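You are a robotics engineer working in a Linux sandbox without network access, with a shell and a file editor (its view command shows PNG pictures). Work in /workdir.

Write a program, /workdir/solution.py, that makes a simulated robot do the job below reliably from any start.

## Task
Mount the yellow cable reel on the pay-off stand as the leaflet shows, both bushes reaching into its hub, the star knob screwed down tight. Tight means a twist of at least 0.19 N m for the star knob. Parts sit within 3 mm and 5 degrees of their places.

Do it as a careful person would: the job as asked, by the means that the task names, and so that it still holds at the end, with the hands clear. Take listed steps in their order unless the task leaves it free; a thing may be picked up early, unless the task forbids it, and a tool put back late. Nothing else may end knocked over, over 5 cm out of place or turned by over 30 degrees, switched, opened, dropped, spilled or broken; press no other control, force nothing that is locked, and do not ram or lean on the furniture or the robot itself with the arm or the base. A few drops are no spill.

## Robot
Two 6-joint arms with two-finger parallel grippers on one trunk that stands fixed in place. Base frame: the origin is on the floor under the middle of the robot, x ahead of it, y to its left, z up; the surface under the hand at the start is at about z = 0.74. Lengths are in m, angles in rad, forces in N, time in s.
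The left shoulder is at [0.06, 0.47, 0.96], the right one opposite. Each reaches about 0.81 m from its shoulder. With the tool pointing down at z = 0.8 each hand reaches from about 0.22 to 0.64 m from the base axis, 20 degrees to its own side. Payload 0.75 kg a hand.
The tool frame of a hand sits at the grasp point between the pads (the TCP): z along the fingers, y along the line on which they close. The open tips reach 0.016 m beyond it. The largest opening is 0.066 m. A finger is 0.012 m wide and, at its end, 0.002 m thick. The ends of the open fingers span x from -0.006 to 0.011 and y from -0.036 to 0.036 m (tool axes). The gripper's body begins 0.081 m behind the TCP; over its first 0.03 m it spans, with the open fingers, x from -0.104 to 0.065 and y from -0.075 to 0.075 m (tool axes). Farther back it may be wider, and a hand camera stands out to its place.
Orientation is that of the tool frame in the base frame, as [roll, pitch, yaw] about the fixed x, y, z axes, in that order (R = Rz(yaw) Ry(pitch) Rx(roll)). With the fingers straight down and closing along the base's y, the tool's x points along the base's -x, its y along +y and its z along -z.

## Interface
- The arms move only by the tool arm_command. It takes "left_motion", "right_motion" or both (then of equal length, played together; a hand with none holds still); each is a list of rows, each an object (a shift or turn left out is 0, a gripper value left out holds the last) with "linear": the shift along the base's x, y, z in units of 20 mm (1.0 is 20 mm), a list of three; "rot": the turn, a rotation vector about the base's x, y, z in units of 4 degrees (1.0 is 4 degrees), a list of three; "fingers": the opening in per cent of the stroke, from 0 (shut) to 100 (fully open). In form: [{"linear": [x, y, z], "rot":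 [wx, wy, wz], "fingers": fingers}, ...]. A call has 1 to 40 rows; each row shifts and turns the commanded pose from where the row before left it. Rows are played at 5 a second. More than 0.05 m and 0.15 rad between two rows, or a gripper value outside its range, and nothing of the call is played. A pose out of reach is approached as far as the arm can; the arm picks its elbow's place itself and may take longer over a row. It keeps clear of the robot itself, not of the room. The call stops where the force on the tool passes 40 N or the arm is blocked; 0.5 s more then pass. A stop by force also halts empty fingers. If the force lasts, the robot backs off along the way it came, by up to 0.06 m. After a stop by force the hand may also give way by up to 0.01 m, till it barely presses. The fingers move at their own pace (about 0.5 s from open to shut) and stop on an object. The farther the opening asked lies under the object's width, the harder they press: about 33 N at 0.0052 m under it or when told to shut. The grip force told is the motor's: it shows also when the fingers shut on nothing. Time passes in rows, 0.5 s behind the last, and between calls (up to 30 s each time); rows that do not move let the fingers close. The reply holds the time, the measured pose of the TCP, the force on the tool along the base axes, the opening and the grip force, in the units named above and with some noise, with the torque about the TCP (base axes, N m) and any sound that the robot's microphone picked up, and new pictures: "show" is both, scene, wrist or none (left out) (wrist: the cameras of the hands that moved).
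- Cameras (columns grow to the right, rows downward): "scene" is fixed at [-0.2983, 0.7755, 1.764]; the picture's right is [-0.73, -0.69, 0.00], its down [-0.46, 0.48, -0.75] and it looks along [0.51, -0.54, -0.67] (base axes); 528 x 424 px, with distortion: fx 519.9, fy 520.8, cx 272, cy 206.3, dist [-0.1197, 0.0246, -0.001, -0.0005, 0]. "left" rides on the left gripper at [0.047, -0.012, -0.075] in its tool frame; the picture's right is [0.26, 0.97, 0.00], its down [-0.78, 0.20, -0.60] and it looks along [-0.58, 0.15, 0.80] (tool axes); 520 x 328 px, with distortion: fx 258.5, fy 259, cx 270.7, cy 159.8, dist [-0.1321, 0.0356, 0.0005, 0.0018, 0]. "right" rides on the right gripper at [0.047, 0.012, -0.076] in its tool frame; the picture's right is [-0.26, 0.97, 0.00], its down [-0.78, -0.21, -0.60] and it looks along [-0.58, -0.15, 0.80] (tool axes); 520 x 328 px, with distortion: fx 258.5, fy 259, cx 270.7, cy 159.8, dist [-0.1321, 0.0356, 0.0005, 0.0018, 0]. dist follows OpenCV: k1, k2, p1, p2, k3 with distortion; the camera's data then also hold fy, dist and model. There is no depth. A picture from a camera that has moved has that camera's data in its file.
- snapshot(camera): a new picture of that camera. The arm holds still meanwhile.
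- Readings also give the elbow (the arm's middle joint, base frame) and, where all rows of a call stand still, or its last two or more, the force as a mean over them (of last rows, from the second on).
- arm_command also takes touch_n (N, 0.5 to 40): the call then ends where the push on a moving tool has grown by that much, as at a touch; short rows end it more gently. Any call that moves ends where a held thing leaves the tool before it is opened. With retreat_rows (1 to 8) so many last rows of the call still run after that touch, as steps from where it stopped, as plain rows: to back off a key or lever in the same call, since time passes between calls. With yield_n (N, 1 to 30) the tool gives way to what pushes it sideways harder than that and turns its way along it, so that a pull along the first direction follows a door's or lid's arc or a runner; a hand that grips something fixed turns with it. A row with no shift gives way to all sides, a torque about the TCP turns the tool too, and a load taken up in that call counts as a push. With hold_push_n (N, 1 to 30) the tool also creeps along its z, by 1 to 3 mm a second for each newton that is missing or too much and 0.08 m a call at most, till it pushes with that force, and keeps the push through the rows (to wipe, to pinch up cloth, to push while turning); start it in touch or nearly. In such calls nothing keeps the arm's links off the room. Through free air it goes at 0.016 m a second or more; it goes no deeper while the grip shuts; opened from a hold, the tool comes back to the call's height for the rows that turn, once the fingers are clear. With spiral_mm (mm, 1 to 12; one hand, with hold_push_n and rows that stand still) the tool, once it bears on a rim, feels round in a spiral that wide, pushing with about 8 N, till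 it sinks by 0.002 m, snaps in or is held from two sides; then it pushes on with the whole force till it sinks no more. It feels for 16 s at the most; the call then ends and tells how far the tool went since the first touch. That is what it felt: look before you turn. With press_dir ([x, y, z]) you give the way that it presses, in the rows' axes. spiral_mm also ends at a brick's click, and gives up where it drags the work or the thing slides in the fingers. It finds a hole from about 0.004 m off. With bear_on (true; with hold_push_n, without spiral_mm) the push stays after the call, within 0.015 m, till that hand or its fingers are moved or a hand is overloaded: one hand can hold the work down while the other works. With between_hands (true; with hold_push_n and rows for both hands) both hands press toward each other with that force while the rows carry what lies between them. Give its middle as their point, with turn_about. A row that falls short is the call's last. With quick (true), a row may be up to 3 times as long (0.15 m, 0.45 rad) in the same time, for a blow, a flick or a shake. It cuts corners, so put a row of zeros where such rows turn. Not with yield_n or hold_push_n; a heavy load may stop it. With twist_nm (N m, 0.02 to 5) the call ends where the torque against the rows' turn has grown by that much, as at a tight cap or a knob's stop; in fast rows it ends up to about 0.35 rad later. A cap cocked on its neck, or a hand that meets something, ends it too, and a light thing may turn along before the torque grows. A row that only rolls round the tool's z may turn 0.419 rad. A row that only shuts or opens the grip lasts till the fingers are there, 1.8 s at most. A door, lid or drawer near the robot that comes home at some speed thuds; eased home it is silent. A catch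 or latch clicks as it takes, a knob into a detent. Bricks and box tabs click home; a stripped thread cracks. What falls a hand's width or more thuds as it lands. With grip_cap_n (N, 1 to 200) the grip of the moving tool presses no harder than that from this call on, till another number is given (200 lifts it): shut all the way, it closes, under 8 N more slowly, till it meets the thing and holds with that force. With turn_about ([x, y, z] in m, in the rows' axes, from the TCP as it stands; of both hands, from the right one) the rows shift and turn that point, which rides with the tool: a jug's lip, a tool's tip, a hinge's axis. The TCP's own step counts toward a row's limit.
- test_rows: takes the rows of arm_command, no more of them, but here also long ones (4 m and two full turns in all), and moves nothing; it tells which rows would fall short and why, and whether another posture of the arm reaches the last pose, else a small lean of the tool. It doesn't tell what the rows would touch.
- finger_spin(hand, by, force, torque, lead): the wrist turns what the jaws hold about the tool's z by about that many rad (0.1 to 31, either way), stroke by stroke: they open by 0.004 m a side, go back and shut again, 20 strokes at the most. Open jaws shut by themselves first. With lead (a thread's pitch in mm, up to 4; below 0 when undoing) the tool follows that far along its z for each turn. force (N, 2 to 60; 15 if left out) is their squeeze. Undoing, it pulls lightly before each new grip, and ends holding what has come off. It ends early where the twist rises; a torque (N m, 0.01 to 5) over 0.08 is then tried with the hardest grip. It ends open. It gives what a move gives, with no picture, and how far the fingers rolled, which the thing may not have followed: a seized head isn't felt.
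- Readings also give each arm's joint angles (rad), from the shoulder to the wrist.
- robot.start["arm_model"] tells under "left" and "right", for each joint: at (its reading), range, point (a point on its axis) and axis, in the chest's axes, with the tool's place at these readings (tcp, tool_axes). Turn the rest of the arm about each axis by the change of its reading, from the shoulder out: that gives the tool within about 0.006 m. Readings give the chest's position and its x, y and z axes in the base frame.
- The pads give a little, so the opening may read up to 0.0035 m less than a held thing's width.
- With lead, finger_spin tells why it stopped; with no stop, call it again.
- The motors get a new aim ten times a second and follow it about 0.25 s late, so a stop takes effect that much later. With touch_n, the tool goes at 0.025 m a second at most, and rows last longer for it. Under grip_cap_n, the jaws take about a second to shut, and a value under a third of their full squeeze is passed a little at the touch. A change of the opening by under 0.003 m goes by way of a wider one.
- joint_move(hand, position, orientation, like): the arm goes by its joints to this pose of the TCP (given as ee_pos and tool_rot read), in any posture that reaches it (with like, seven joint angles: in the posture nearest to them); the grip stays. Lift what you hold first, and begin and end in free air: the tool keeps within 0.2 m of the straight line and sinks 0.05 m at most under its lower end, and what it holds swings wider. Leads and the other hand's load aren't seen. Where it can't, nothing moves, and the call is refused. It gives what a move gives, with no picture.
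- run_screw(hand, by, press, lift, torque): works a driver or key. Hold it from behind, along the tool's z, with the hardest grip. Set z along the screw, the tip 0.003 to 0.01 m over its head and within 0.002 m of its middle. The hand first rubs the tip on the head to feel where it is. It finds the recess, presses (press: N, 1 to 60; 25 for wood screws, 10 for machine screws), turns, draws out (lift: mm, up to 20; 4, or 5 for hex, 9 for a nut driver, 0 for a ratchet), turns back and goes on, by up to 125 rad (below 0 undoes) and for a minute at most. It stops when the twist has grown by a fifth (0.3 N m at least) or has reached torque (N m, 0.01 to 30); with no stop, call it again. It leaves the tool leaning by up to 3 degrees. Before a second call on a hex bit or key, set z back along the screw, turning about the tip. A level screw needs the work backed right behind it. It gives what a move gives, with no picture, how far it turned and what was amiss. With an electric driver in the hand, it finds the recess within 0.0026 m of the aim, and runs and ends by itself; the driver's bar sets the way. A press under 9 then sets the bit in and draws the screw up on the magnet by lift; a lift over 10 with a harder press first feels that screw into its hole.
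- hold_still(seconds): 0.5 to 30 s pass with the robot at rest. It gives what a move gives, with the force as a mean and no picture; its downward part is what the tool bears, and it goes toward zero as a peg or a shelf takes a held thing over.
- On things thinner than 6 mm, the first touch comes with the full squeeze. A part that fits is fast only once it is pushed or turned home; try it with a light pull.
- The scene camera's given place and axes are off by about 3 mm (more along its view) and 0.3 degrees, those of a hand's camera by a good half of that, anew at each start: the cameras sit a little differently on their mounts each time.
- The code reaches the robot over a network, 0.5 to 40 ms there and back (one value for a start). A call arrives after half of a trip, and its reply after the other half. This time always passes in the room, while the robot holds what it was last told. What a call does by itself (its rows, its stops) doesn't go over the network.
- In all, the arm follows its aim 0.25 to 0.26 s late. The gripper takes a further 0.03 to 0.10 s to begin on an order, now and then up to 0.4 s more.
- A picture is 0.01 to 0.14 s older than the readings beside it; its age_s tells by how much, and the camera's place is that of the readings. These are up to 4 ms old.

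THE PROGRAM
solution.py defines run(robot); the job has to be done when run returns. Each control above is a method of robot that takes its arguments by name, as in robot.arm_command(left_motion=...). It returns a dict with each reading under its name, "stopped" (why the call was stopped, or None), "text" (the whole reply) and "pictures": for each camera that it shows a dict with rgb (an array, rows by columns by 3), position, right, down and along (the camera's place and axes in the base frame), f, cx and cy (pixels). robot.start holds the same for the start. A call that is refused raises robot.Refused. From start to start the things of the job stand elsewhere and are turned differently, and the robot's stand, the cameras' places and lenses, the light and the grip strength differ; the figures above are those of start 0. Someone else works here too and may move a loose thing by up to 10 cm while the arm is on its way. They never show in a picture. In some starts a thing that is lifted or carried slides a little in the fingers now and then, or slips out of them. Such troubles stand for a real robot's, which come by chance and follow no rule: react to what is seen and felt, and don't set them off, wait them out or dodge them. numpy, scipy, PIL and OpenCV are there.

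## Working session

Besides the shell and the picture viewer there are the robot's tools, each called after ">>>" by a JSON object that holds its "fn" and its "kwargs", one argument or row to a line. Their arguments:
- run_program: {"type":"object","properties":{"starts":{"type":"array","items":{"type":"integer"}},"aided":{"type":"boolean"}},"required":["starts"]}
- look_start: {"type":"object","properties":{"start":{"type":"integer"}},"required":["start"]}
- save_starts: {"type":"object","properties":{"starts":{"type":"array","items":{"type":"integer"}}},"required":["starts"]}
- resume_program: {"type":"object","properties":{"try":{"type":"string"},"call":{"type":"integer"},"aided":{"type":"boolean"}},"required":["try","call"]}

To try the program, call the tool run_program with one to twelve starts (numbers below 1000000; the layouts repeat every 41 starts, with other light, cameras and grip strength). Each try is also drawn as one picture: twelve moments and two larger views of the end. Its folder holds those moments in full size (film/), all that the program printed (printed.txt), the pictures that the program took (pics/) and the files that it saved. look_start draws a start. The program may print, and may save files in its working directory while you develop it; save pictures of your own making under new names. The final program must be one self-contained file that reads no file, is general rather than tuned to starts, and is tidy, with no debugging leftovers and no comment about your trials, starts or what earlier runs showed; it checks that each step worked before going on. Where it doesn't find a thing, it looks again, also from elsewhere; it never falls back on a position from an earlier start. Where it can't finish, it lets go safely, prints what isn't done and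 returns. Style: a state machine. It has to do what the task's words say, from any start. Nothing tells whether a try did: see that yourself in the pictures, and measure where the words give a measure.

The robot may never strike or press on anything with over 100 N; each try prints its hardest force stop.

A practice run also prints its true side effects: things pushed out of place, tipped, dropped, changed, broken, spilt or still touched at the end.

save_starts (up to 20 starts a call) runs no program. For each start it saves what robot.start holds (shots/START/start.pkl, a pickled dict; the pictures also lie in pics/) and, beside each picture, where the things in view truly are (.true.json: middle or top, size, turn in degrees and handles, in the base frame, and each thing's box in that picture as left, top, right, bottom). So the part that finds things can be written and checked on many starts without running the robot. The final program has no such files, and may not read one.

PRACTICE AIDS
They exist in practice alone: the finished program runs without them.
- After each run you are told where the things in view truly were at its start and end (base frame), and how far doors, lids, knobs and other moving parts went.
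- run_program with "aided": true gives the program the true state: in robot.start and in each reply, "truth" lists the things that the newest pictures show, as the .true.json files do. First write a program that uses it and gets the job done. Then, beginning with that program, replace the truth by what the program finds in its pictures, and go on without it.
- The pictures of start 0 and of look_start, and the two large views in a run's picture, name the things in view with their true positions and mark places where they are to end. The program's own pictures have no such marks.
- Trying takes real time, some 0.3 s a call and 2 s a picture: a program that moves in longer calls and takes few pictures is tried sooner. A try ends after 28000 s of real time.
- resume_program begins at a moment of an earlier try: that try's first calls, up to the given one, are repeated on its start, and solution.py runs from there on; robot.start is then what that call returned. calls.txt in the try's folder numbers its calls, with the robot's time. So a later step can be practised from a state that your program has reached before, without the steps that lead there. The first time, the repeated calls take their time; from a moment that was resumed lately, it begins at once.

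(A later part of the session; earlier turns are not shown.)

View /workdir/view/a.png

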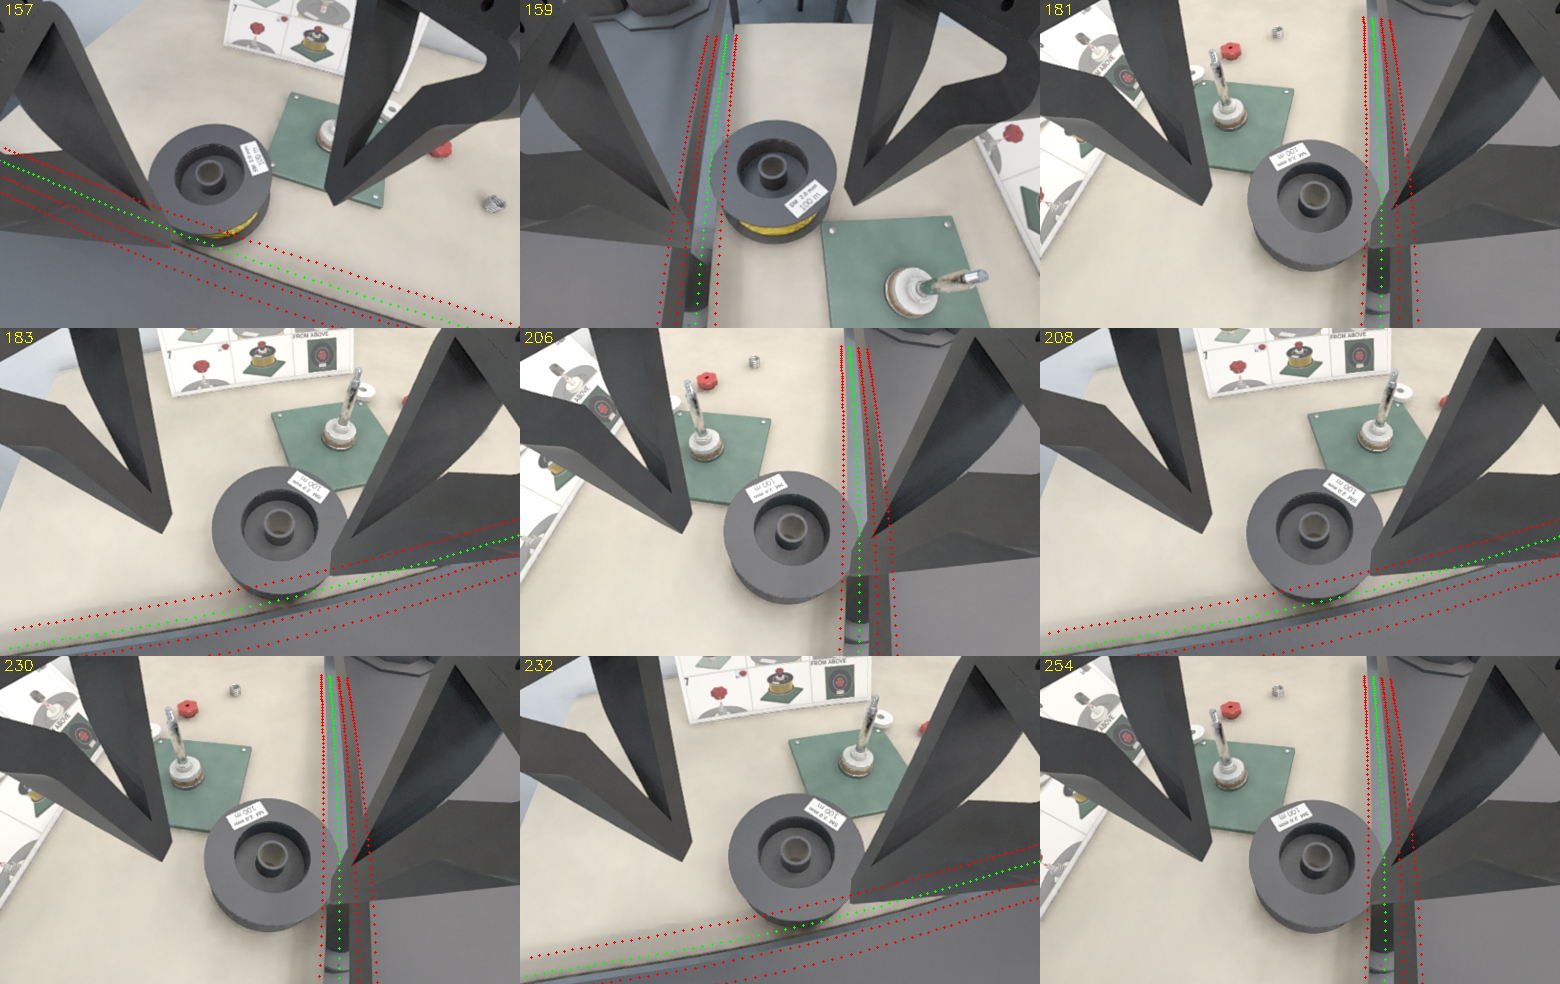

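```bash
cd /workdir; sed -n '66,$p' runs/034_start16/dbg.txt | grep -v -E 'RECOVER|stop ' | cut -c1-200; grep -A1 -E '^--- (39[0-9]) ' runs/034_start16/replies.txt | grep -v '^--$'| cut -c1-330
```

```text
PRINT Trouble: the left arm was stopped: stopped in row 7 (left hand): the force on the tool passed its limit at 46 N (the readings are from after the stop); the commanded pose is now the measured one
132 t241 PUT_DOWN
PRINT Trouble: the left arm was stopped: stopped in row 7 (left hand): the force on the tool passed its limit at 40 N (the readings are from after the stop); the commanded pose is now the measured one
136 t246 PUT_DOWN
    140 look_in_hand reel s0.26 n30 d[-0.9  1.   1.4] r[ 0.1  0.2 -0. ] at[-172.9  160.2   37.4] tilt1.4 true [0.261, 0.091, 0.816] t38 y64.0
    140 look_in_hand reel s0.21 n24 d[-7.4  0.   7.4] r[-3.  3. -0.] at[-179.3  159.2   43.4] tilt4.6 true [0.261, 0.091, 0.816] t38 y64.0
146 t260 CHOOSE
146 t260 APPROACH
    151 approach reel s0.46 n100 d[ 0.6 -0.1  0. ] r[-0. -0. -0.] at[-161.  161.    0.] tilt0.1 true [0.284, 0.072, 0.779] t4 y39.0
PRINT Trouble: the reel is not where it was.
154 t276 SEARCH
173 t304 CHOOSE
173 t304 APPROACH
    176 approach reel s0.38 n70 d[0.1 0.2 0.8] r[ 0. -0.  0.] at[-159.7  155.6    0.8] tilt0.0 true [0.284, 0.072, 0.779] t4 y39.0
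PRINT Trouble: the reel is not where it was.
179 t321 SEARCH
197 t347 CHOOSE
197 t347 APPROACH
    201 approach reel s0.42 n74 d[-0.7  1.1  2.7] r[-0.  -0.1  0. ] at[-163.7  155.1    2.7] tilt0.1 true [0.284, 0.072, 0.779] t4 y39.0
PRINT Trouble: the reel is not where it was.
204 t365 SEARCH
222 t391 CHOOSE
222 t391 APPROACH
    225 approach reel s0.45 n82 d[ 0.8 -0.4 -0.8] r[0.2 0.1 0. ] at[-161.4  154.    -0.8] tilt0.2 true [0.284, 0.072, 0.779] t4 y39.0
PRINT Trouble: the reel is not where it was.
228 t410 SEARCH
246 t436 CHOOSE
246 t436 APPROACH
    249 approach reel s0.45 n81 d[ 1.2 -0.7 -1.7] r[ 0.2  0.1 -0. ] at[-160.9  153.6   -1.7] tilt0.2 true [0.284, 0.072, 0.779] t4 y39.0
PRINT Trouble: the reel is not where it was.
252 t454 SEARCH
270 t481 CHOOSE
270 t481 APPROACH
    273 approach reel s0.52 n91 d[-0.9  1.   3.1] r[0.  0.1 0. ] at[-163.1  156.     3.1] tilt0.1 true [0.284, 0.072, 0.779] t4 y39.0
273 t496 PICK
    278 grip w37.1 F [-0.6  1.3  2.9]
    280 look_in_hand reel s0.59 n66 d[1.8 0.4 2.4] r[ 0.1 -2.1 -0. ] at[-162.1  157.8   31.1] tilt1.9 true [0.283, 0.074, 0.805] t4 y40.0
    280 look_in_hand reel s0.82 n94 d[ 3.3 -1.7  3. ] r[-1.9 -3.5 -0. ] at[-160.6  155.7   31.7] tilt3.5 true [0.283, 0.074, 0.805] t4 y40.0
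280 t504 PUT_DOWN
PRINT Trouble: the left arm was stopped: stopped in row 7 (left hand): the force on the tool passed its limit at 42 N (the readings are from after the stop); the commanded pose is now the measured one
284 t510 PUT_DOWN
PRINT Trouble: the left arm was stopped: stopped in row 7 (left hand): the force on the tool passed its limit at 43 N (the readings are from after the stop); the commanded pose is now the measured one
288 t516 PUT_DOWN
PRINT Trouble: the left arm was stopped: stopped in row 7 (left hand): the force on the tool passed its limit at 44 N (the readings are from after the stop); the commanded pose is now the measured one
292 t521 PUT_DOWN
PRINT Trouble: the left arm was stopped: stopped in row 7 (left hand): the force on the tool passed its limit at 42 N (the readings are from after the stop); the commanded pose is now the measured one
296 t527 PUT_DOWN
    300 look_in_hand reel s0.20 n23 d[ 0.2 -1.   0.1] r[-0.3 -0.   0. ] at[-180.   160.    35.3] tilt1.3 true [0.261, 0.084, 0.808] t25 y42.0
    300 look_in_hand reel s0.24 n28 d[-2.8  5.4 -1.3] r[ 6.3  2.3 -0. ] at[-183.   166.3   33.9] tilt5.8 true [0.261, 0.084, 0.808] t25 y42.0
306 t541 CHOOSE
306 t541 APPROACH
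    311 approach reel s0.97 n182 d[ 0.5  0.5 -0.9] r[-0. -0. -0.] at[-190.   141.6   -0.9] tilt0.0 true [0.255, 0.059, 0.773] t0 y34.0
311 t554 CHOOSE
311 t554 APPROACH
    316 approach reel s0.96 n187 d[-0.3  0.2  0.1] r[-0.1 -0.   0. ] at[-190.1  141.2   -0.8] tilt0.1 true [0.255, 0.059, 0.773] t0 y34.0
316 t562 PICK
    324 grip w37.3 F [-0.5 -2.5  5.8]
    326 look_in_hand reel s0.83 n105 d[ 0.5  0.4 -0.1] r[ 0.6 -0.3  0. ] at[-190.4  138.    17.2] tilt0.6 true [0.255, 0.056, 0.791] t1 y34.0
326 t573 CARRY
    329 look_in_hand reel s0.83 n106 d[-0.   0.1 -0. ] r[-0.1  0.  -0. ] at[  0.9   1.3 180.9] tilt0.1 true [0.447, -0.079, 0.955] t0 y9.0
330 t579 THREAD
    332 held at [-2.6 -3.  67.4] F [ 1.   0.6 -1.7] off [-0.7 -1.3  1.6]
332 t584 SEAT_REEL
    339 watch stand s1.00 n69 d[-0.9  1.5  1. ] r[0.  0.  0.1] at[ 0.2 -0.9 -0.5] tilt0.0 
    339 centre reel s0.92 n171 d[ 2.2  1.  -1. ] r[ 0.1 -0.  -0. ] at[ 1.2  0.2 55.3] tilt0.1 true [0.448, -0.08, 0.829] t0 y9.0
    345 watch stand s1.00 n69 d[-1.1  1.7  1.3] r[0.  0.  0.1] at[ 0.4 -0.6 -0.6] tilt0.0 
    345 centre reel s0.86 n157 d[-0.5 -0.1 -0.1] r[0.2 0.  0. ] at[-0.3 -0.3 56.1] tilt0.7 true [0.446, -0.08, 0.83] t1 y9.0
347 t601 CHECK
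    350 watch stand s1.00 n69 d[-1.   1.7  1.4] r[0.  0.  0.1] at[ 0.5 -0.8 -0.8] tilt0.0 
    350 find_on_spindle reel s0.89 n255 d[ 1.2 -0.3 -1.3] r[-0.   0.3  0. ] at[ 1.2 -0.3 37.7] tilt0.3 true [0.447, -0.08, 0.812] t0 y9.0
PRINT The reel is mounted.
350 t606 CHOOSE
350 t606 APPROACH
    354 approach upper s0.98 n104 d[ 0.1  2.2 -2.9] r[0.  0.1 0. ] at[ 112.9 -102.2   -2.9] tilt0.1 true [0.562, -0.182, 0.752] t180 y-67.0
354 t616 PICK
    363 grip w48.9 F [-3.7 -1.   2.1]
    365 look_in_hand upper s0.80 n70 d[0.1 0.1 0.3] r[0.9 0.2 0. ] at[ 110.8 -103.7   22.1] tilt1.0 true [0.56, -0.184, 0.777] t179 y-67.0
365 t628 CARRY
    368 look_in_hand upper s0.87 n76 d[ 0.  -0.2 -0.1] r[-0.1  0.1  0. ] at[ -2.3   0.1 180.3] tilt2.3 true [0.443, -0.08, 0.934] t178 y-121.0
369 t635 THREAD
    375 watch stand s1.00 n73 d[-1.   1.5  1.2] r[0.  0.  0.1] at[ 0.7 -0.3 -1. ] tilt0.0 
    375 centre upper s0.73 n29 d[-0.8 -0.8  1.4] r[-0.5 -0.1  0. ] at[ -1.   -1.  158.3] tilt0.4 true [0.445, -0.08, 0.911] t180 y-121.0
    378 watch stand s1.00 n69 d[-0.9  1.6  1.1] r[0.  0.1 0.1] at[ 0.5 -0.4 -0.5] tilt0.1 
    378 centre upper s0.94 n34 d[-0.7 -0.6 -1.2] r[-0.3 -0.4 -0. ] at[ -0.7  -1.2 154.6] tilt1.0 true [0.445, -0.08, 0.907] t179 y-121.0
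    381 watch stand s1.00 n70 d[-1.   1.7  1.2] r[0.  0.  0.1] at[ 0.9 -0.3 -0.5] tilt0.0 
    381 centre upper s0.92 n35 d[0.4 0.4 0.3] r[-0.4  0.2  0. ] at[  0.8   0.  158.4] tilt0.4 true [0.446, -0.079, 0.911] t179 y-121.0
    382 held at [  0.5   0.3 139.4] F [0.7 0.5 2.1] off [-0.1 -1.4  0.9]
    383 held at [  0.5  -1.2 119.3] F [0.9 1.2 2.6] off [-0.1 -1.4  0.9]
    384 held at [  0.4  -0.6 101.6] F [1.9 1.1 3.5] off [-0.1 -1.4  0.9]
386 t655 CHECK
    390 watch stand s1.00 n72 d[-1.1  1.6  1.1] r[0.  0.  0.1] at[ 0.9 -0.5 -0.7] tilt0.0 
    390 find_on_spindle upper s0.45 n44 d[0.  0.1 1.3] r[-1.1  0.6  0. ] at[ 0.   0.1 92.3] tilt1.3 true [0.447, -0.08, 0.853] t178 y-121.0
    390 find_on_spindle upper s0.47 n46 d[-0.1  0.2 -2. ] r[-1.8  0.1 -0. ] at[-0.1  0.2 93. ] tilt1.8 true [0.447, -0.08, 0.853] t178 y-121.0
    390 find_on_spindle upper s0.85 n84 d[-0.2 -0.1  2.2] r[-1.1  1.6  0. ] at[ -0.2  -0.1 101.2] tilt2.0 true [0.447, -0.08, 0.853] t178 y-121.0
PRINT The upper bush is stuck above its seat.
390 t661 JIGGLE
PRINT Trouble: the reel's flange is not between the fingers.
396 t674 GIVE_UP
PRINT Not done: upper bush, spring, star knob.
end t681 [('reel', [0.448, -0.08, 0.812], 0), ('bush', [0.447, -0.08, 0.843], 180), ('knob', [0.508, -0.278, 0.752], 0)]
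--- 390 arm_command {'left_motion': 1, 'show': 'wrist'}
t: 660.7 | left_ee_pos: [0.3429, 0.0723, 0.9566] | left_tool_rot: [3.094, 0.351, 2.145] | left_ft_force: [-0.7, -0.4, 1.6] | left_mean force: [0.34, -0.26, 1.72] | left_torque: [0.01, -0.02, 0.03] | left_gripper_width: 0.0655 | left_finger_force: 0.0 | left_joint angles: [0.969, 0.255, 0.0, 1.625, -0.049, 0.911, 0.003] | left jo
--- 391 arm_command {'left_motion': 12}
t: 664.2 | left_ee_pos: [0.2931, 0.4779, 1.0054] | left_tool_rot: [3.087, -0.009, 3.135] | left_ft_force: [3.7, -0.5, 0.8] | left_torque: [0.02, -0.13, 0.01] | left_gripper_width: 0.0655 | left_finger_force: 0.0 | left_joint angles: [0.012, -0.393, 0.0, 2.149, -0.056, 1.396, 0.014] | left joints allow a turn about the tool's z o
--- 392 arm_command {'right_motion': 15}
t: 668.1 | right_ee_pos: [0.3979, -0.0311, 0.9343] | right_tool_rot: [3.056, -0.019, -2.414] | right_ft_force: [-8.1, -9.0, -2.0] | right_torque: [0.13, -0.04, 0.0] | right_gripper_width: 0.0663 | right_finger_force: 0.0 | right_joint angles: [0.883, 0.789, 0.0, 0.768, 0.087, 1.592, 0.157] | right joints allow a turn about the t
--- 393 arm_command {'right_motion': 5}
t: 669.9 | right_ee_pos: [0.3999, -0.0352, 0.8823] | right_tool_rot: [3.065, -0.007, -2.435] | right_ft_force: [4.2, 5.2, 1.6] | right_torque: [-0.09, 0.14, -0.01] | right_gripper_width: 0.0429 | right_finger_force: 0.0 | right_joint angles: [0.88, 0.787, 0.0, 0.946, 0.079, 1.403, 0.161] | right joints allow a turn about the too
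--- 394 arm_command {'right_motion': 2}
t: 670.8 | right_ee_pos: [0.4001, -0.0312, 0.8885] | right_tool_rot: [3.058, 0.003, -2.436] | right_ft_force: [0.5, 0.2, 0.3] | right_torque: [-0.16, 0.07, 0.05] | right_gripper_width: 0.0429 | right_finger_force: 0.1 | right_joint angles: [0.881, 0.785, 0.0, 0.927, 0.084, 1.412, 0.162] | right joints allow a turn about the tool
--- 395 arm_command {'right_motion': 7}
t: 672.8 | right_ee_pos: [0.399, -0.0314, 0.865] | right_tool_rot: [3.053, 0.014, -2.439] | right_ft_force: [0.6, 2.0, 2.9] | right_torque: [-0.14, 0.16, 0.0] | right_gripper_width: 0.0429 | right_finger_force: 0.2 | right_joint angles: [0.881, 0.792, 0.0, 0.995, 0.087, 1.326, 0.157] | right joints allow a turn about the tool's 
--- 396 arm_command {'right_motion': 1}
t: 674.3 | right_ee_pos: [0.3988, -0.0306, 0.8631] | right_tool_rot: [3.051, 0.017, -2.437] | right_ft_force: [0.9, 1.3, 4.7] | right_mean force: [1.67, 1.97, 4.84] | right_torque: [0.11, -0.04, 0.0] | right_gripper_width: 0.0 | right_finger_force: 23.2 | right_joint angles: [0.883, 0.792, 0.0, 1.0, 0.089, 1.318, 0.157] | right 
--- 397 arm_command {'right_motion': 4}
t: 675.6 | right_ee_pos: [0.4002, -0.0293, 0.9456] | right_tool_rot: [3.049, 0.024, -2.419] | right_ft_force: [0.2, 0.2, -3.5] | right_torque: [0.11, -0.12, 0.01] | right_gripper_width: 0.0 | right_finger_force: 22.5 | right_joint angles: [0.883, 0.754, 0.0, 0.796, 0.087, 1.555, 0.159] | right joints allow a turn about the tool'
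--- 398 arm_command {'right_motion': 1}
t: 677.0 | right_ee_pos: [0.4001, -0.029, 0.9496] | right_tool_rot: [3.049, 0.028, -2.419] | right_ft_force: [0.8, 1.2, -2.9] | right_mean force: [0.31, 0.38, -3.0] | right_torque: [0.04, 0.01, 0.0] | right_gripper_width: 0.0661 | right_finger_force: 0.1 | right_joint angles: [0.883, 0.752, 0.0, 0.784, 0.087, 1.564, 0.159] | rig
--- 399 arm_command {'right_motion': 13}
t: 680.5 | right_ee_pos: [0.3048, -0.4567, 1.0187] | right_tool_rot: [3.053, 0.038, 3.073] | right_ft_force: [3.8, 0.1, 0.9] | right_torque: [0.02, -0.17, -0.04] | right_gripper_width: 0.0661 | right_finger_force: 0.0 | right_joint angles: [-0.017, -0.396, 0.0, 2.108, 0.089, 1.389, 0.033] | right joints allow a turn about the to
```

```bash
cd /workdir; grep -B8 -A8 'Trouble' runs/034_start5/dbg.txt | cut -c1-200; echo; sed -n '/ SCREW/,$p' runs/034_start0/dbg.txt | cut -c1-160; sed -n '/ SCREW/,$p' runs/034_start1/dbg.txt | cut -c1-160
```

```text
PRINT The reel is mounted.
196 t340 CHOOSE
    plan upper bush left lean 15 turn 50 cost 4.8 at [0.372 0.009 0.74 ] stop None
196 t340 APPROACH
    200 approach upper s0.96 n99 d[ 1.5 -0.2 -3. ] r[ 0.1 -0.1 -0. ] at[-123.8 -111.5   -3. ] tilt0.1 true [0.373, 0.008, 0.752] t180 y-110.0
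200 t351 PICK
    207 grip w49.4 F [-1.7  3.3  1.3]
   [stop 209] stopped in row 1 (left hand): the held thing left the tool; the commanded pose is now the measured one
PRINT Trouble: the upper bush is not in the fingers.
209 t361 RECOVER
212 t365 SEARCH
219 t375 CHOOSE
    plan upper bush left lean 15 turn 50 cost 4.8 at [0.372 0.007 0.74 ] stop None
219 t375 APPROACH
    222 approach upper s0.96 n99 d[ 1.5 -0.  -2.9] r[ 0.1  0.  -0. ] at[-121.6 -114.    -2.9] tilt0.1 true [0.375, 0.006, 0.752] t180 y-115.0
222 t382 PICK
    228 grip w50.0 F [-3.1  5.6  2.2]
--
    378 turn -119 w46.9 F [ 9.5 -9.   1. ] M [0.06 0.15 0.09]
    381 turn -119 w47.2 F [0.8 0.  4.9] M [-0.03  0.09  0.08]
    384 turn -119 w47.2 F [ 4.3 -4.2  4. ] M [0.17 0.3  0.08]
    387 turn -119 w47.0 F [-0.6  1.6  1.1] M [-0.22 -0.08  0.06]
    391 turn -119 w46.8 F [ 6.1 -4.7  9.4] M [0.19 0.16 0.05]
    396 turn -119 w46.9 F [ 3.4 -4.5  5.8] M [-0.11  0.15  0.02]
   [stop 401] stopped in row 13 (left hand): the held thing left the tool; the commanded pose is now the measured one
    401 turn 49 w34.9 F [ 3.7 -3.2  1.4] M [-0.01  0.12  0.01]
PRINT Trouble: the star knob is not between the fingers.
402 t750 RECOVER
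405 t752 CHECK
    408 watch stand s1.00 n70 d[-1.3 -2.   1.3] r[-0.   0.  -0.1] at[ 0.3  0.5 -0.7] tilt0.0 
    408 find_on_spindle knob s1.00 n91 d[ 0.1 -0.   0.6] r[ 1.8 -0.7  2.9] at[  1.3   1.2 138.6] tilt2.0 true [0.497, 0.12, 0.891] t0 y153.0
408 t760 SCREW
    412 look_at_knob knob s0.84 n90 d[-0.1 -0.4 -0.4] r[-0.  -0.  -0.2] at[ -0.2  -0.2 138.1] tilt2.0 true [0.497, 0.12, 0.891] t0 y153.0
    417 turn -119 w46.9 F [10.5 -9.3 -0.2] M [ 0.11 -0.03  0.07]
   [stop 422] stopped in row 14 (left hand): the torque grew by the amount asked; the commanded pose is now the measured one

268 t431 SCREW
    271 look_at_knob knob s0.94 n100 d[ 0.2  0.1 -1. ] r[0.  0.1 1.1] at[  0.7  -0.  145.3] tilt1.3 true [0.397, 0.12, 0.899] t0 y-4.0
    276 turn -120 w46.8 F [-1.1  1.5  2.5] M [-0.17 -0.21  0.03]
    280 turn -119 w46.8 F [-2.8  2.2  0.7] M [-0.48 -0.08  0.06]
    284 turn -119 w46.9 F [ 4.4 -3.9 -0.6] M [-0.05 -0.05  0.06]
    289 turn -119 w46.8 F [ 4.5 -4.3  1.6] M [0.01 0.03 0.06]
    293 turn -119 w47.2 F [ 7.8 -7.2  1.7] M [0.12 0.13 0.06]
    296 turn -119 w47.1 F [ 5.  -4.8 -0.3] M [-0.1   0.03  0.08]
    299 turn -119 w47.0 F [ 7.  -6.8  6.6] M [0.08 0.13 0.1 ]
    302 turn -119 w47.3 F [-2.6  3.9 -2. ] M [-0.18 -0.04  0.07]
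   [stop 305] stopped in row 27 (left hand): the torque grew by the amount asked; the commanded pose is now the measured one
    305 turn -61 w47.3 F [-1.6  1.2 -0.1] M [-0.1  -0.2  -0.24]
306 t596 TIGHTEN
    308 look_at_knob knob s0.90 n95 d[ 0.4  0.2 -1.4] r[-0.1  0.   3.1] at[ -0.2   0.2 136.6] tilt0.1 true [0.397, 0.12, 0.89] t0 y59.0
    312 turn 57 w46.3 F [ 3.  -3.7 -0.2] M [ 0.07 -0.05  0.06]
    313 turn 54 w46.3 F [ 3.5 -5.3  5.1] M [0.5  0.15 0.22]
    314 turn 51 w46.3 F [ 1.4 -2.8  4.2] M [0.43 0.05 0.34]
    315 turn 47 w46.3 F [ 0.2 -2.6  1.7] M [ 0.31 -0.15  0.38]
    316 turn 43 w46.3 F [ 0.3 -3.1  1.7] M [ 0.36 -0.1   0.43]
    317 turn 41 w46.5 F [-1.6 -1.6  2.8] M [ 0.13 -0.14  0.78]
PRINT The star knob is turned down with a twist of 0.78 N m.
319 t612 INSPECT
    321 watch stand s1.00 n71 d[-1.  -1.5  1.4] r[-0.  0. -0.] at[-0.1  0.7 -0.1] tilt0.0 
    321 find_on_spindle knob s1.00 n85 d[-0.2  0.1 -0.3] r[ 1.3  0.  -4. ] at[ -0.1  -0.9 137.7] tilt1.3 true [0.397, 0.12, 0.89] t0 y45.0
PRINT The reel is mounted and the star knob is tight.
end t623 [('reel', [0.397, 0.12, 0.812], 0), ('bush', [0.397, 0.12, 0.843], 180), ('spring', [0.397, 0.12, 0.866], 0), ('knob', [0.397, 0.12, 0.89], 0), ('crank
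254 t433 SCREW
    257 look_at_knob knob s0.89 n94 d[-0.1  0.1 -0.1] r[0.1 0.1 1. ] at[  0.5  -0.5 145.9] tilt1.2 true [0.397, 0.07, 0.899] t0 y-8.0
    262 turn -119 w46.6 F [ 4.6 -5.8  3. ] M [0.25 0.06 0.03]
    266 turn -119 w47.0 F [-0.3  0.8  3.5] M [-0.07 -0.16  0.07]
    271 turn -119 w46.9 F [ 7.6 -9.5  2.3] M [-0.05  0.2   0.04]
    276 turn -119 w47.0 F [ 6.3 -6.   1. ] M [-0.25  0.12  0.03]
    280 turn -119 w47.0 F [ 3.3 -3.8  0. ] M [0.23 0.17 0.06]
    285 turn -119 w47.0 F [ 8.3 -9.3  6.9] M [-0.04  0.05  0.05]
    289 turn -119 w46.5 F [-1.4  0.8  3.1] M [0.1  0.12 0.06]
    293 turn -119 w47.1 F [ 7.5 -8.6  1.2] M [0.19 0.07 0.07]
   [stop 296] stopped in row 29 (left hand): the torque grew by the amount asked; the commanded pose is now the measured one
    296 turn -76 w47.2 F [ 1.2 -1.1  1.7] M [-0.13 -0.1  -0.25]
297 t602 TIGHTEN
    299 look_at_knob knob s0.87 n92 d[ 0.5 -0.  -1.2] r[ 0.1 -0.  -3.1] at[  0.4  -0.  136.8] tilt0.1 true [0.397, 0.07, 0.89] t0 y39.0
    302 turn 41 w46.6 F [-1.8  2.3 -0.4] M [ 0.05 -0.09  0.02]
    303 turn 40 w46.6 F [ 6.8 -9.9  2.8] M [0.58 0.03 0.29]
    304 turn 36 w46.6 F [-2.6  2.4 -8.8] M [ 0.07 -0.35  0.4 ]
    305 turn 32 w46.6 F [-6.2  6.9  2.3] M [-0.15 -0.27  0.38]
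    306 turn 29 w46.6 F [-3.7  2.9 -7.2] M [ 0.06 -0.34  0.56]
    307 turn 26 w47.1 F [-3.8  3.  -4.4] M [ 0.05 -0.07  0.65]
PRINT The star knob is turned down with a twist of 0.65 N m.
309 t617 INSPECT
    311 watch stand s1.00 n74 d[-1.2 -1.8  1.5] r[-0.  0. -0.] at[ 0.3  0.6 -0.2] tilt0.0 
    311 find_on_spindle knob s0.99 n66 d[-0.2  0.2 -0.1] r[ 1.3 -0.5 -1.3] at[ -0.1  -0.8 137.9] tilt1.4 true [0.397, 0.07, 0.89] t0 y27.0
PRINT The reel is mounted and the star knob is tight.
end t629 [('reel', [0.397, 0.07, 0.812], 0), ('bush', [0.397, 0.07, 0.843], 180), ('spring', [0.397, 0.07, 0.866], 0), ('knob', [0.397, 0.07, 0.89], 0)]
```

```bash
cd /workdir; grep -A1 -E '^--- (17[1-4]) ' runs/025_start5/replies.txt | grep -v '^--$'| cut -c1-300; echo; grep -A1 -E '^--- (20[7-9]|39[6-9]|40[0-2]) ' runs/034_start5/replies.txt | grep -v '^--$'| cut -c1-300; grep -h 'approach ' runs/034*/dbg.txt | awk '{print $3}' | sort | uniq -c;  for n in disc lower upper spring knob reel; do grep -h "approach $n" runs/034*/dbg.txt | sed -E 's/.*(s[01]\.[0-9]+).*at\[([^]]*)\].*/\1 \2/' | awk -v n=$n '{printf "%s ", $4} END {print n}'; done
```

```text
--- 171 arm_command {'left_motion': 1, 'grip_cap_n': 200}
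t: 251.1 | left_ee_pos: [0.4268, 0.4245, 0.8042] | left_tool_rot: [3.126, 0.304, 2.983] | left_ft_force: [-2.0, 1.0, 2.3] | left_mean force: [-0.52, 0.77, 2.3] | left_torque: [0.01, -0.18, -0.01] | left_gripper_width: 0.0366 | left_finger_force: 22.4 | left_joint angles: [0.127, 0.25, 0.0, 2.257, -0
--- 172 arm_command {'left_motion': 3}
t: 252.2 | left_ee_pos: [0.4251, 0.4239, 0.8303] | left_tool_rot: [3.13, 0.284, 2.972] | left_ft_force: [0.5, -1.1, -10.9] | left_torque: [-0.09, -0.13, 0.05] | left_gripper_width: 0.0366 | left_finger_force: 22.3 | left_joint angles: [0.126, 0.176, 0.0, 2.232, -0.002, 0.449, -0.04] | left joints al
--- 173 arm_command {'left_motion': 1, 'show': 'wrist'}
t: 253.0 | left_ee_pos: [0.4252, 0.424, 0.8307] | left_tool_rot: [3.128, 0.285, 2.974] | left_ft_force: [1.8, -0.1, -10.4] | left_mean force: [0.85, 0.2, -10.69] | left_torque: [-0.04, -0.16, 0.03] | left_gripper_width: 0.0366 | left_finger_force: 22.7 | left_joint angles: [0.126, 0.175, 0.0, 2.232,
--- 174 arm_command {'left_motion': 6}
t: 255.1 | left_ee_pos: [0.4297, 0.4257, 0.974] | left_tool_rot: [3.119, 0.318, 2.981] | left_ft_force: [1.0, -1.0, 2.3] | left_torque: [-0.05, 0.11, 0.01] | left_gripper_width: 0.0 | left_finger_force: 16.7 | left_joint angles: [0.126, -0.106, 0.0, 2.019, -0.014, 0.911, -0.026] | left joints allow 

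--- 207 arm_command {'left_motion': 1, 'grip_cap_n': 200}
t: 358.9 | left_ee_pos: [0.3722, 0.0013, 0.7694] | left_tool_rot: [-3.115, 0.29, 3.007] | left_ft_force: [-1.7, 3.3, 1.3] | left_mean force: [-1.69, 3.71, 1.17] | left_torque: [-0.04, -0.09, -0.04] | left_gripper_width: 0.0494 | left_finger_force: 22.2 | left_joint angles: [1.058, 0.85, 0.0, 1.253, 
--- 208 arm_command {'left_motion': 3}
t: 360.2 | left_ee_pos: [0.3731, 0.001, 0.7953] | left_tool_rot: [-3.124, 0.29, 3.007] | left_ft_force: [1.1, -1.7, -3.6] | left_torque: [0.02, -0.08, 0.0] | left_gripper_width: 0.0354 | left_finger_force: 0.0 | left_joint angles: [1.059, 0.808, 0.0, 1.237, -0.274, 0.923, 1.068] | left joints allow 
--- 209 arm_command {'left_motion': 1, 'show': 'wrist'}
t: 361.1 | left_ee_pos: [0.3734, 0.0001, 0.7975] | left_tool_rot: [-3.117, 0.292, 3.009] | left_ft_force: [2.4, -2.5, 1.1] | left_mean force: [2.27, -4.41, -3.94] | left_torque: [0.14, 0.02, 0.03] | left_gripper_width: 0.0 | left_finger_force: 15.1 | left_joint angles: [1.059, 0.805, 0.0, 1.237, -0.
--- 396 arm_command {'left_motion': 34, 'twist_nm': 0.2, 'grip_cap_n': 15}
t: 735.5 | left_ee_pos: [0.4981, 0.1153, 0.9023] | left_tool_rot: [-3.122, -0.021, 0.342] | left_ft_force: [3.4, -4.5, 5.8] | left_torque: [-0.11, 0.15, 0.02] | left_gripper_width: 0.0469 | left_finger_force: 13.3 | left_joint angles: [0.691, 0.85, 0.0, 0.757, -0.028, 1.538, -2.108] | left joints al
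--- 397 arm_command {'left_motion': 1}
t: 736.2 | left_ee_pos: [0.4973, 0.1166, 0.8987] | left_tool_rot: [-3.115, -0.019, 0.337] | left_ft_force: [3.0, -2.5, 1.5] | left_mean force: [3.14, -2.77, 2.55] | left_torque: [0.07, 0.1, 0.02] | left_gripper_width: 0.0639 | left_finger_force: 0.1 | left_joint angles: [0.691, 0.852, 0.0, 0.77, -0.
--- 398 arm_command {'left_motion': 33}
t: 743.5 | left_ee_pos: [0.4983, 0.1193, 0.8979] | left_tool_rot: [-3.119, -0.01, -1.754] | left_ft_force: [0.4, -0.2, -2.5] | left_torque: [-0.11, -0.03, 0.0] | left_gripper_width: 0.0639 | left_finger_force: 0.2 | left_joint angles: [0.675, 0.806, 0.0, 0.855, 0.0, 1.456, 2.063] | left joints allow
--- 399 arm_command {'left_motion': 2}
t: 744.4 | left_ee_pos: [0.4977, 0.1141, 0.9065] | left_tool_rot: [-3.103, -0.007, -1.754] | left_ft_force: [6.4, -5.6, -0.5] | left_torque: [0.02, 0.11, -0.01] | left_gripper_width: 0.0639 | left_finger_force: 0.0 | left_joint angles: [0.688, 0.805, 0.0, 0.829, -0.012, 1.471, 2.075] | left joints a
--- 400 arm_command {'left_motion': 2}
t: 745.4 | left_ee_pos: [0.497, 0.1157, 0.9008] | left_tool_rot: [-3.112, -0.007, -1.764] | left_ft_force: [8.7, -6.0, -0.7] | left_torque: [0.1, 0.03, 0.0] | left_gripper_width: 0.0639 | left_finger_force: 0.0 | left_joint angles: [0.684, 0.805, 0.0, 0.848, -0.007, 1.459, 2.061] | left joints allow
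--- 401 arm_command {'left_motion': 34, 'twist_nm': 0.2, 'grip_cap_n': 15}
t: 748.9 | left_ee_pos: [0.5021, 0.1175, 0.9274] | left_tool_rot: [-3.08, -0.008, -2.99] | left_ft_force: [3.7, -3.2, 1.4] | left_torque: [-0.01, 0.12, 0.01] | left_gripper_width: 0.0349 | left_finger_force: 0.0 | left_joint angles: [0.656, 0.806, 0.0, 0.756, 0.049, 1.541, 0.808] | left joints allow
--- 402 arm_command {'left_motion': 1}
t: 749.8 | left_ee_pos: [0.5019, 0.1171, 0.9263] | left_tool_rot: [-3.079, -0.009, -2.986] | left_ft_force: [0.7, -1.1, 0.2] | left_mean force: [1.88, -1.76, 0.23] | left_torque: [0.01, -0.04, 0.04] | left_gripper_width: 0.0644 | left_finger_force: 0.0 | left_joint angles: [0.656, 0.806, 0.0, 0.759,
      7 disc
      5 knob
      7 lower
     15 reel
      5 spring
      6 upper
-2.3 -1.2 -1.6 -0.9 -1.4 0.1 -3.7 disc
-2.3 -1.7 -1.4 -2.6 0.7 -0.1 -3.5 lower
-1.5 -1.8 -2.9 -1.9 -3. -2.9 upper
1.1 -0.1 -0.3 0.1 -0.8 spring
-1.7 -0.3 -0.2 -0.3 -3.3 knob
-3. -2.2 0.2 0. 0.8 2.7 -0.8 -1.7 3.1 -0.9 -0.8 0.5 -1.5 -0.7 -0.5 reel
```

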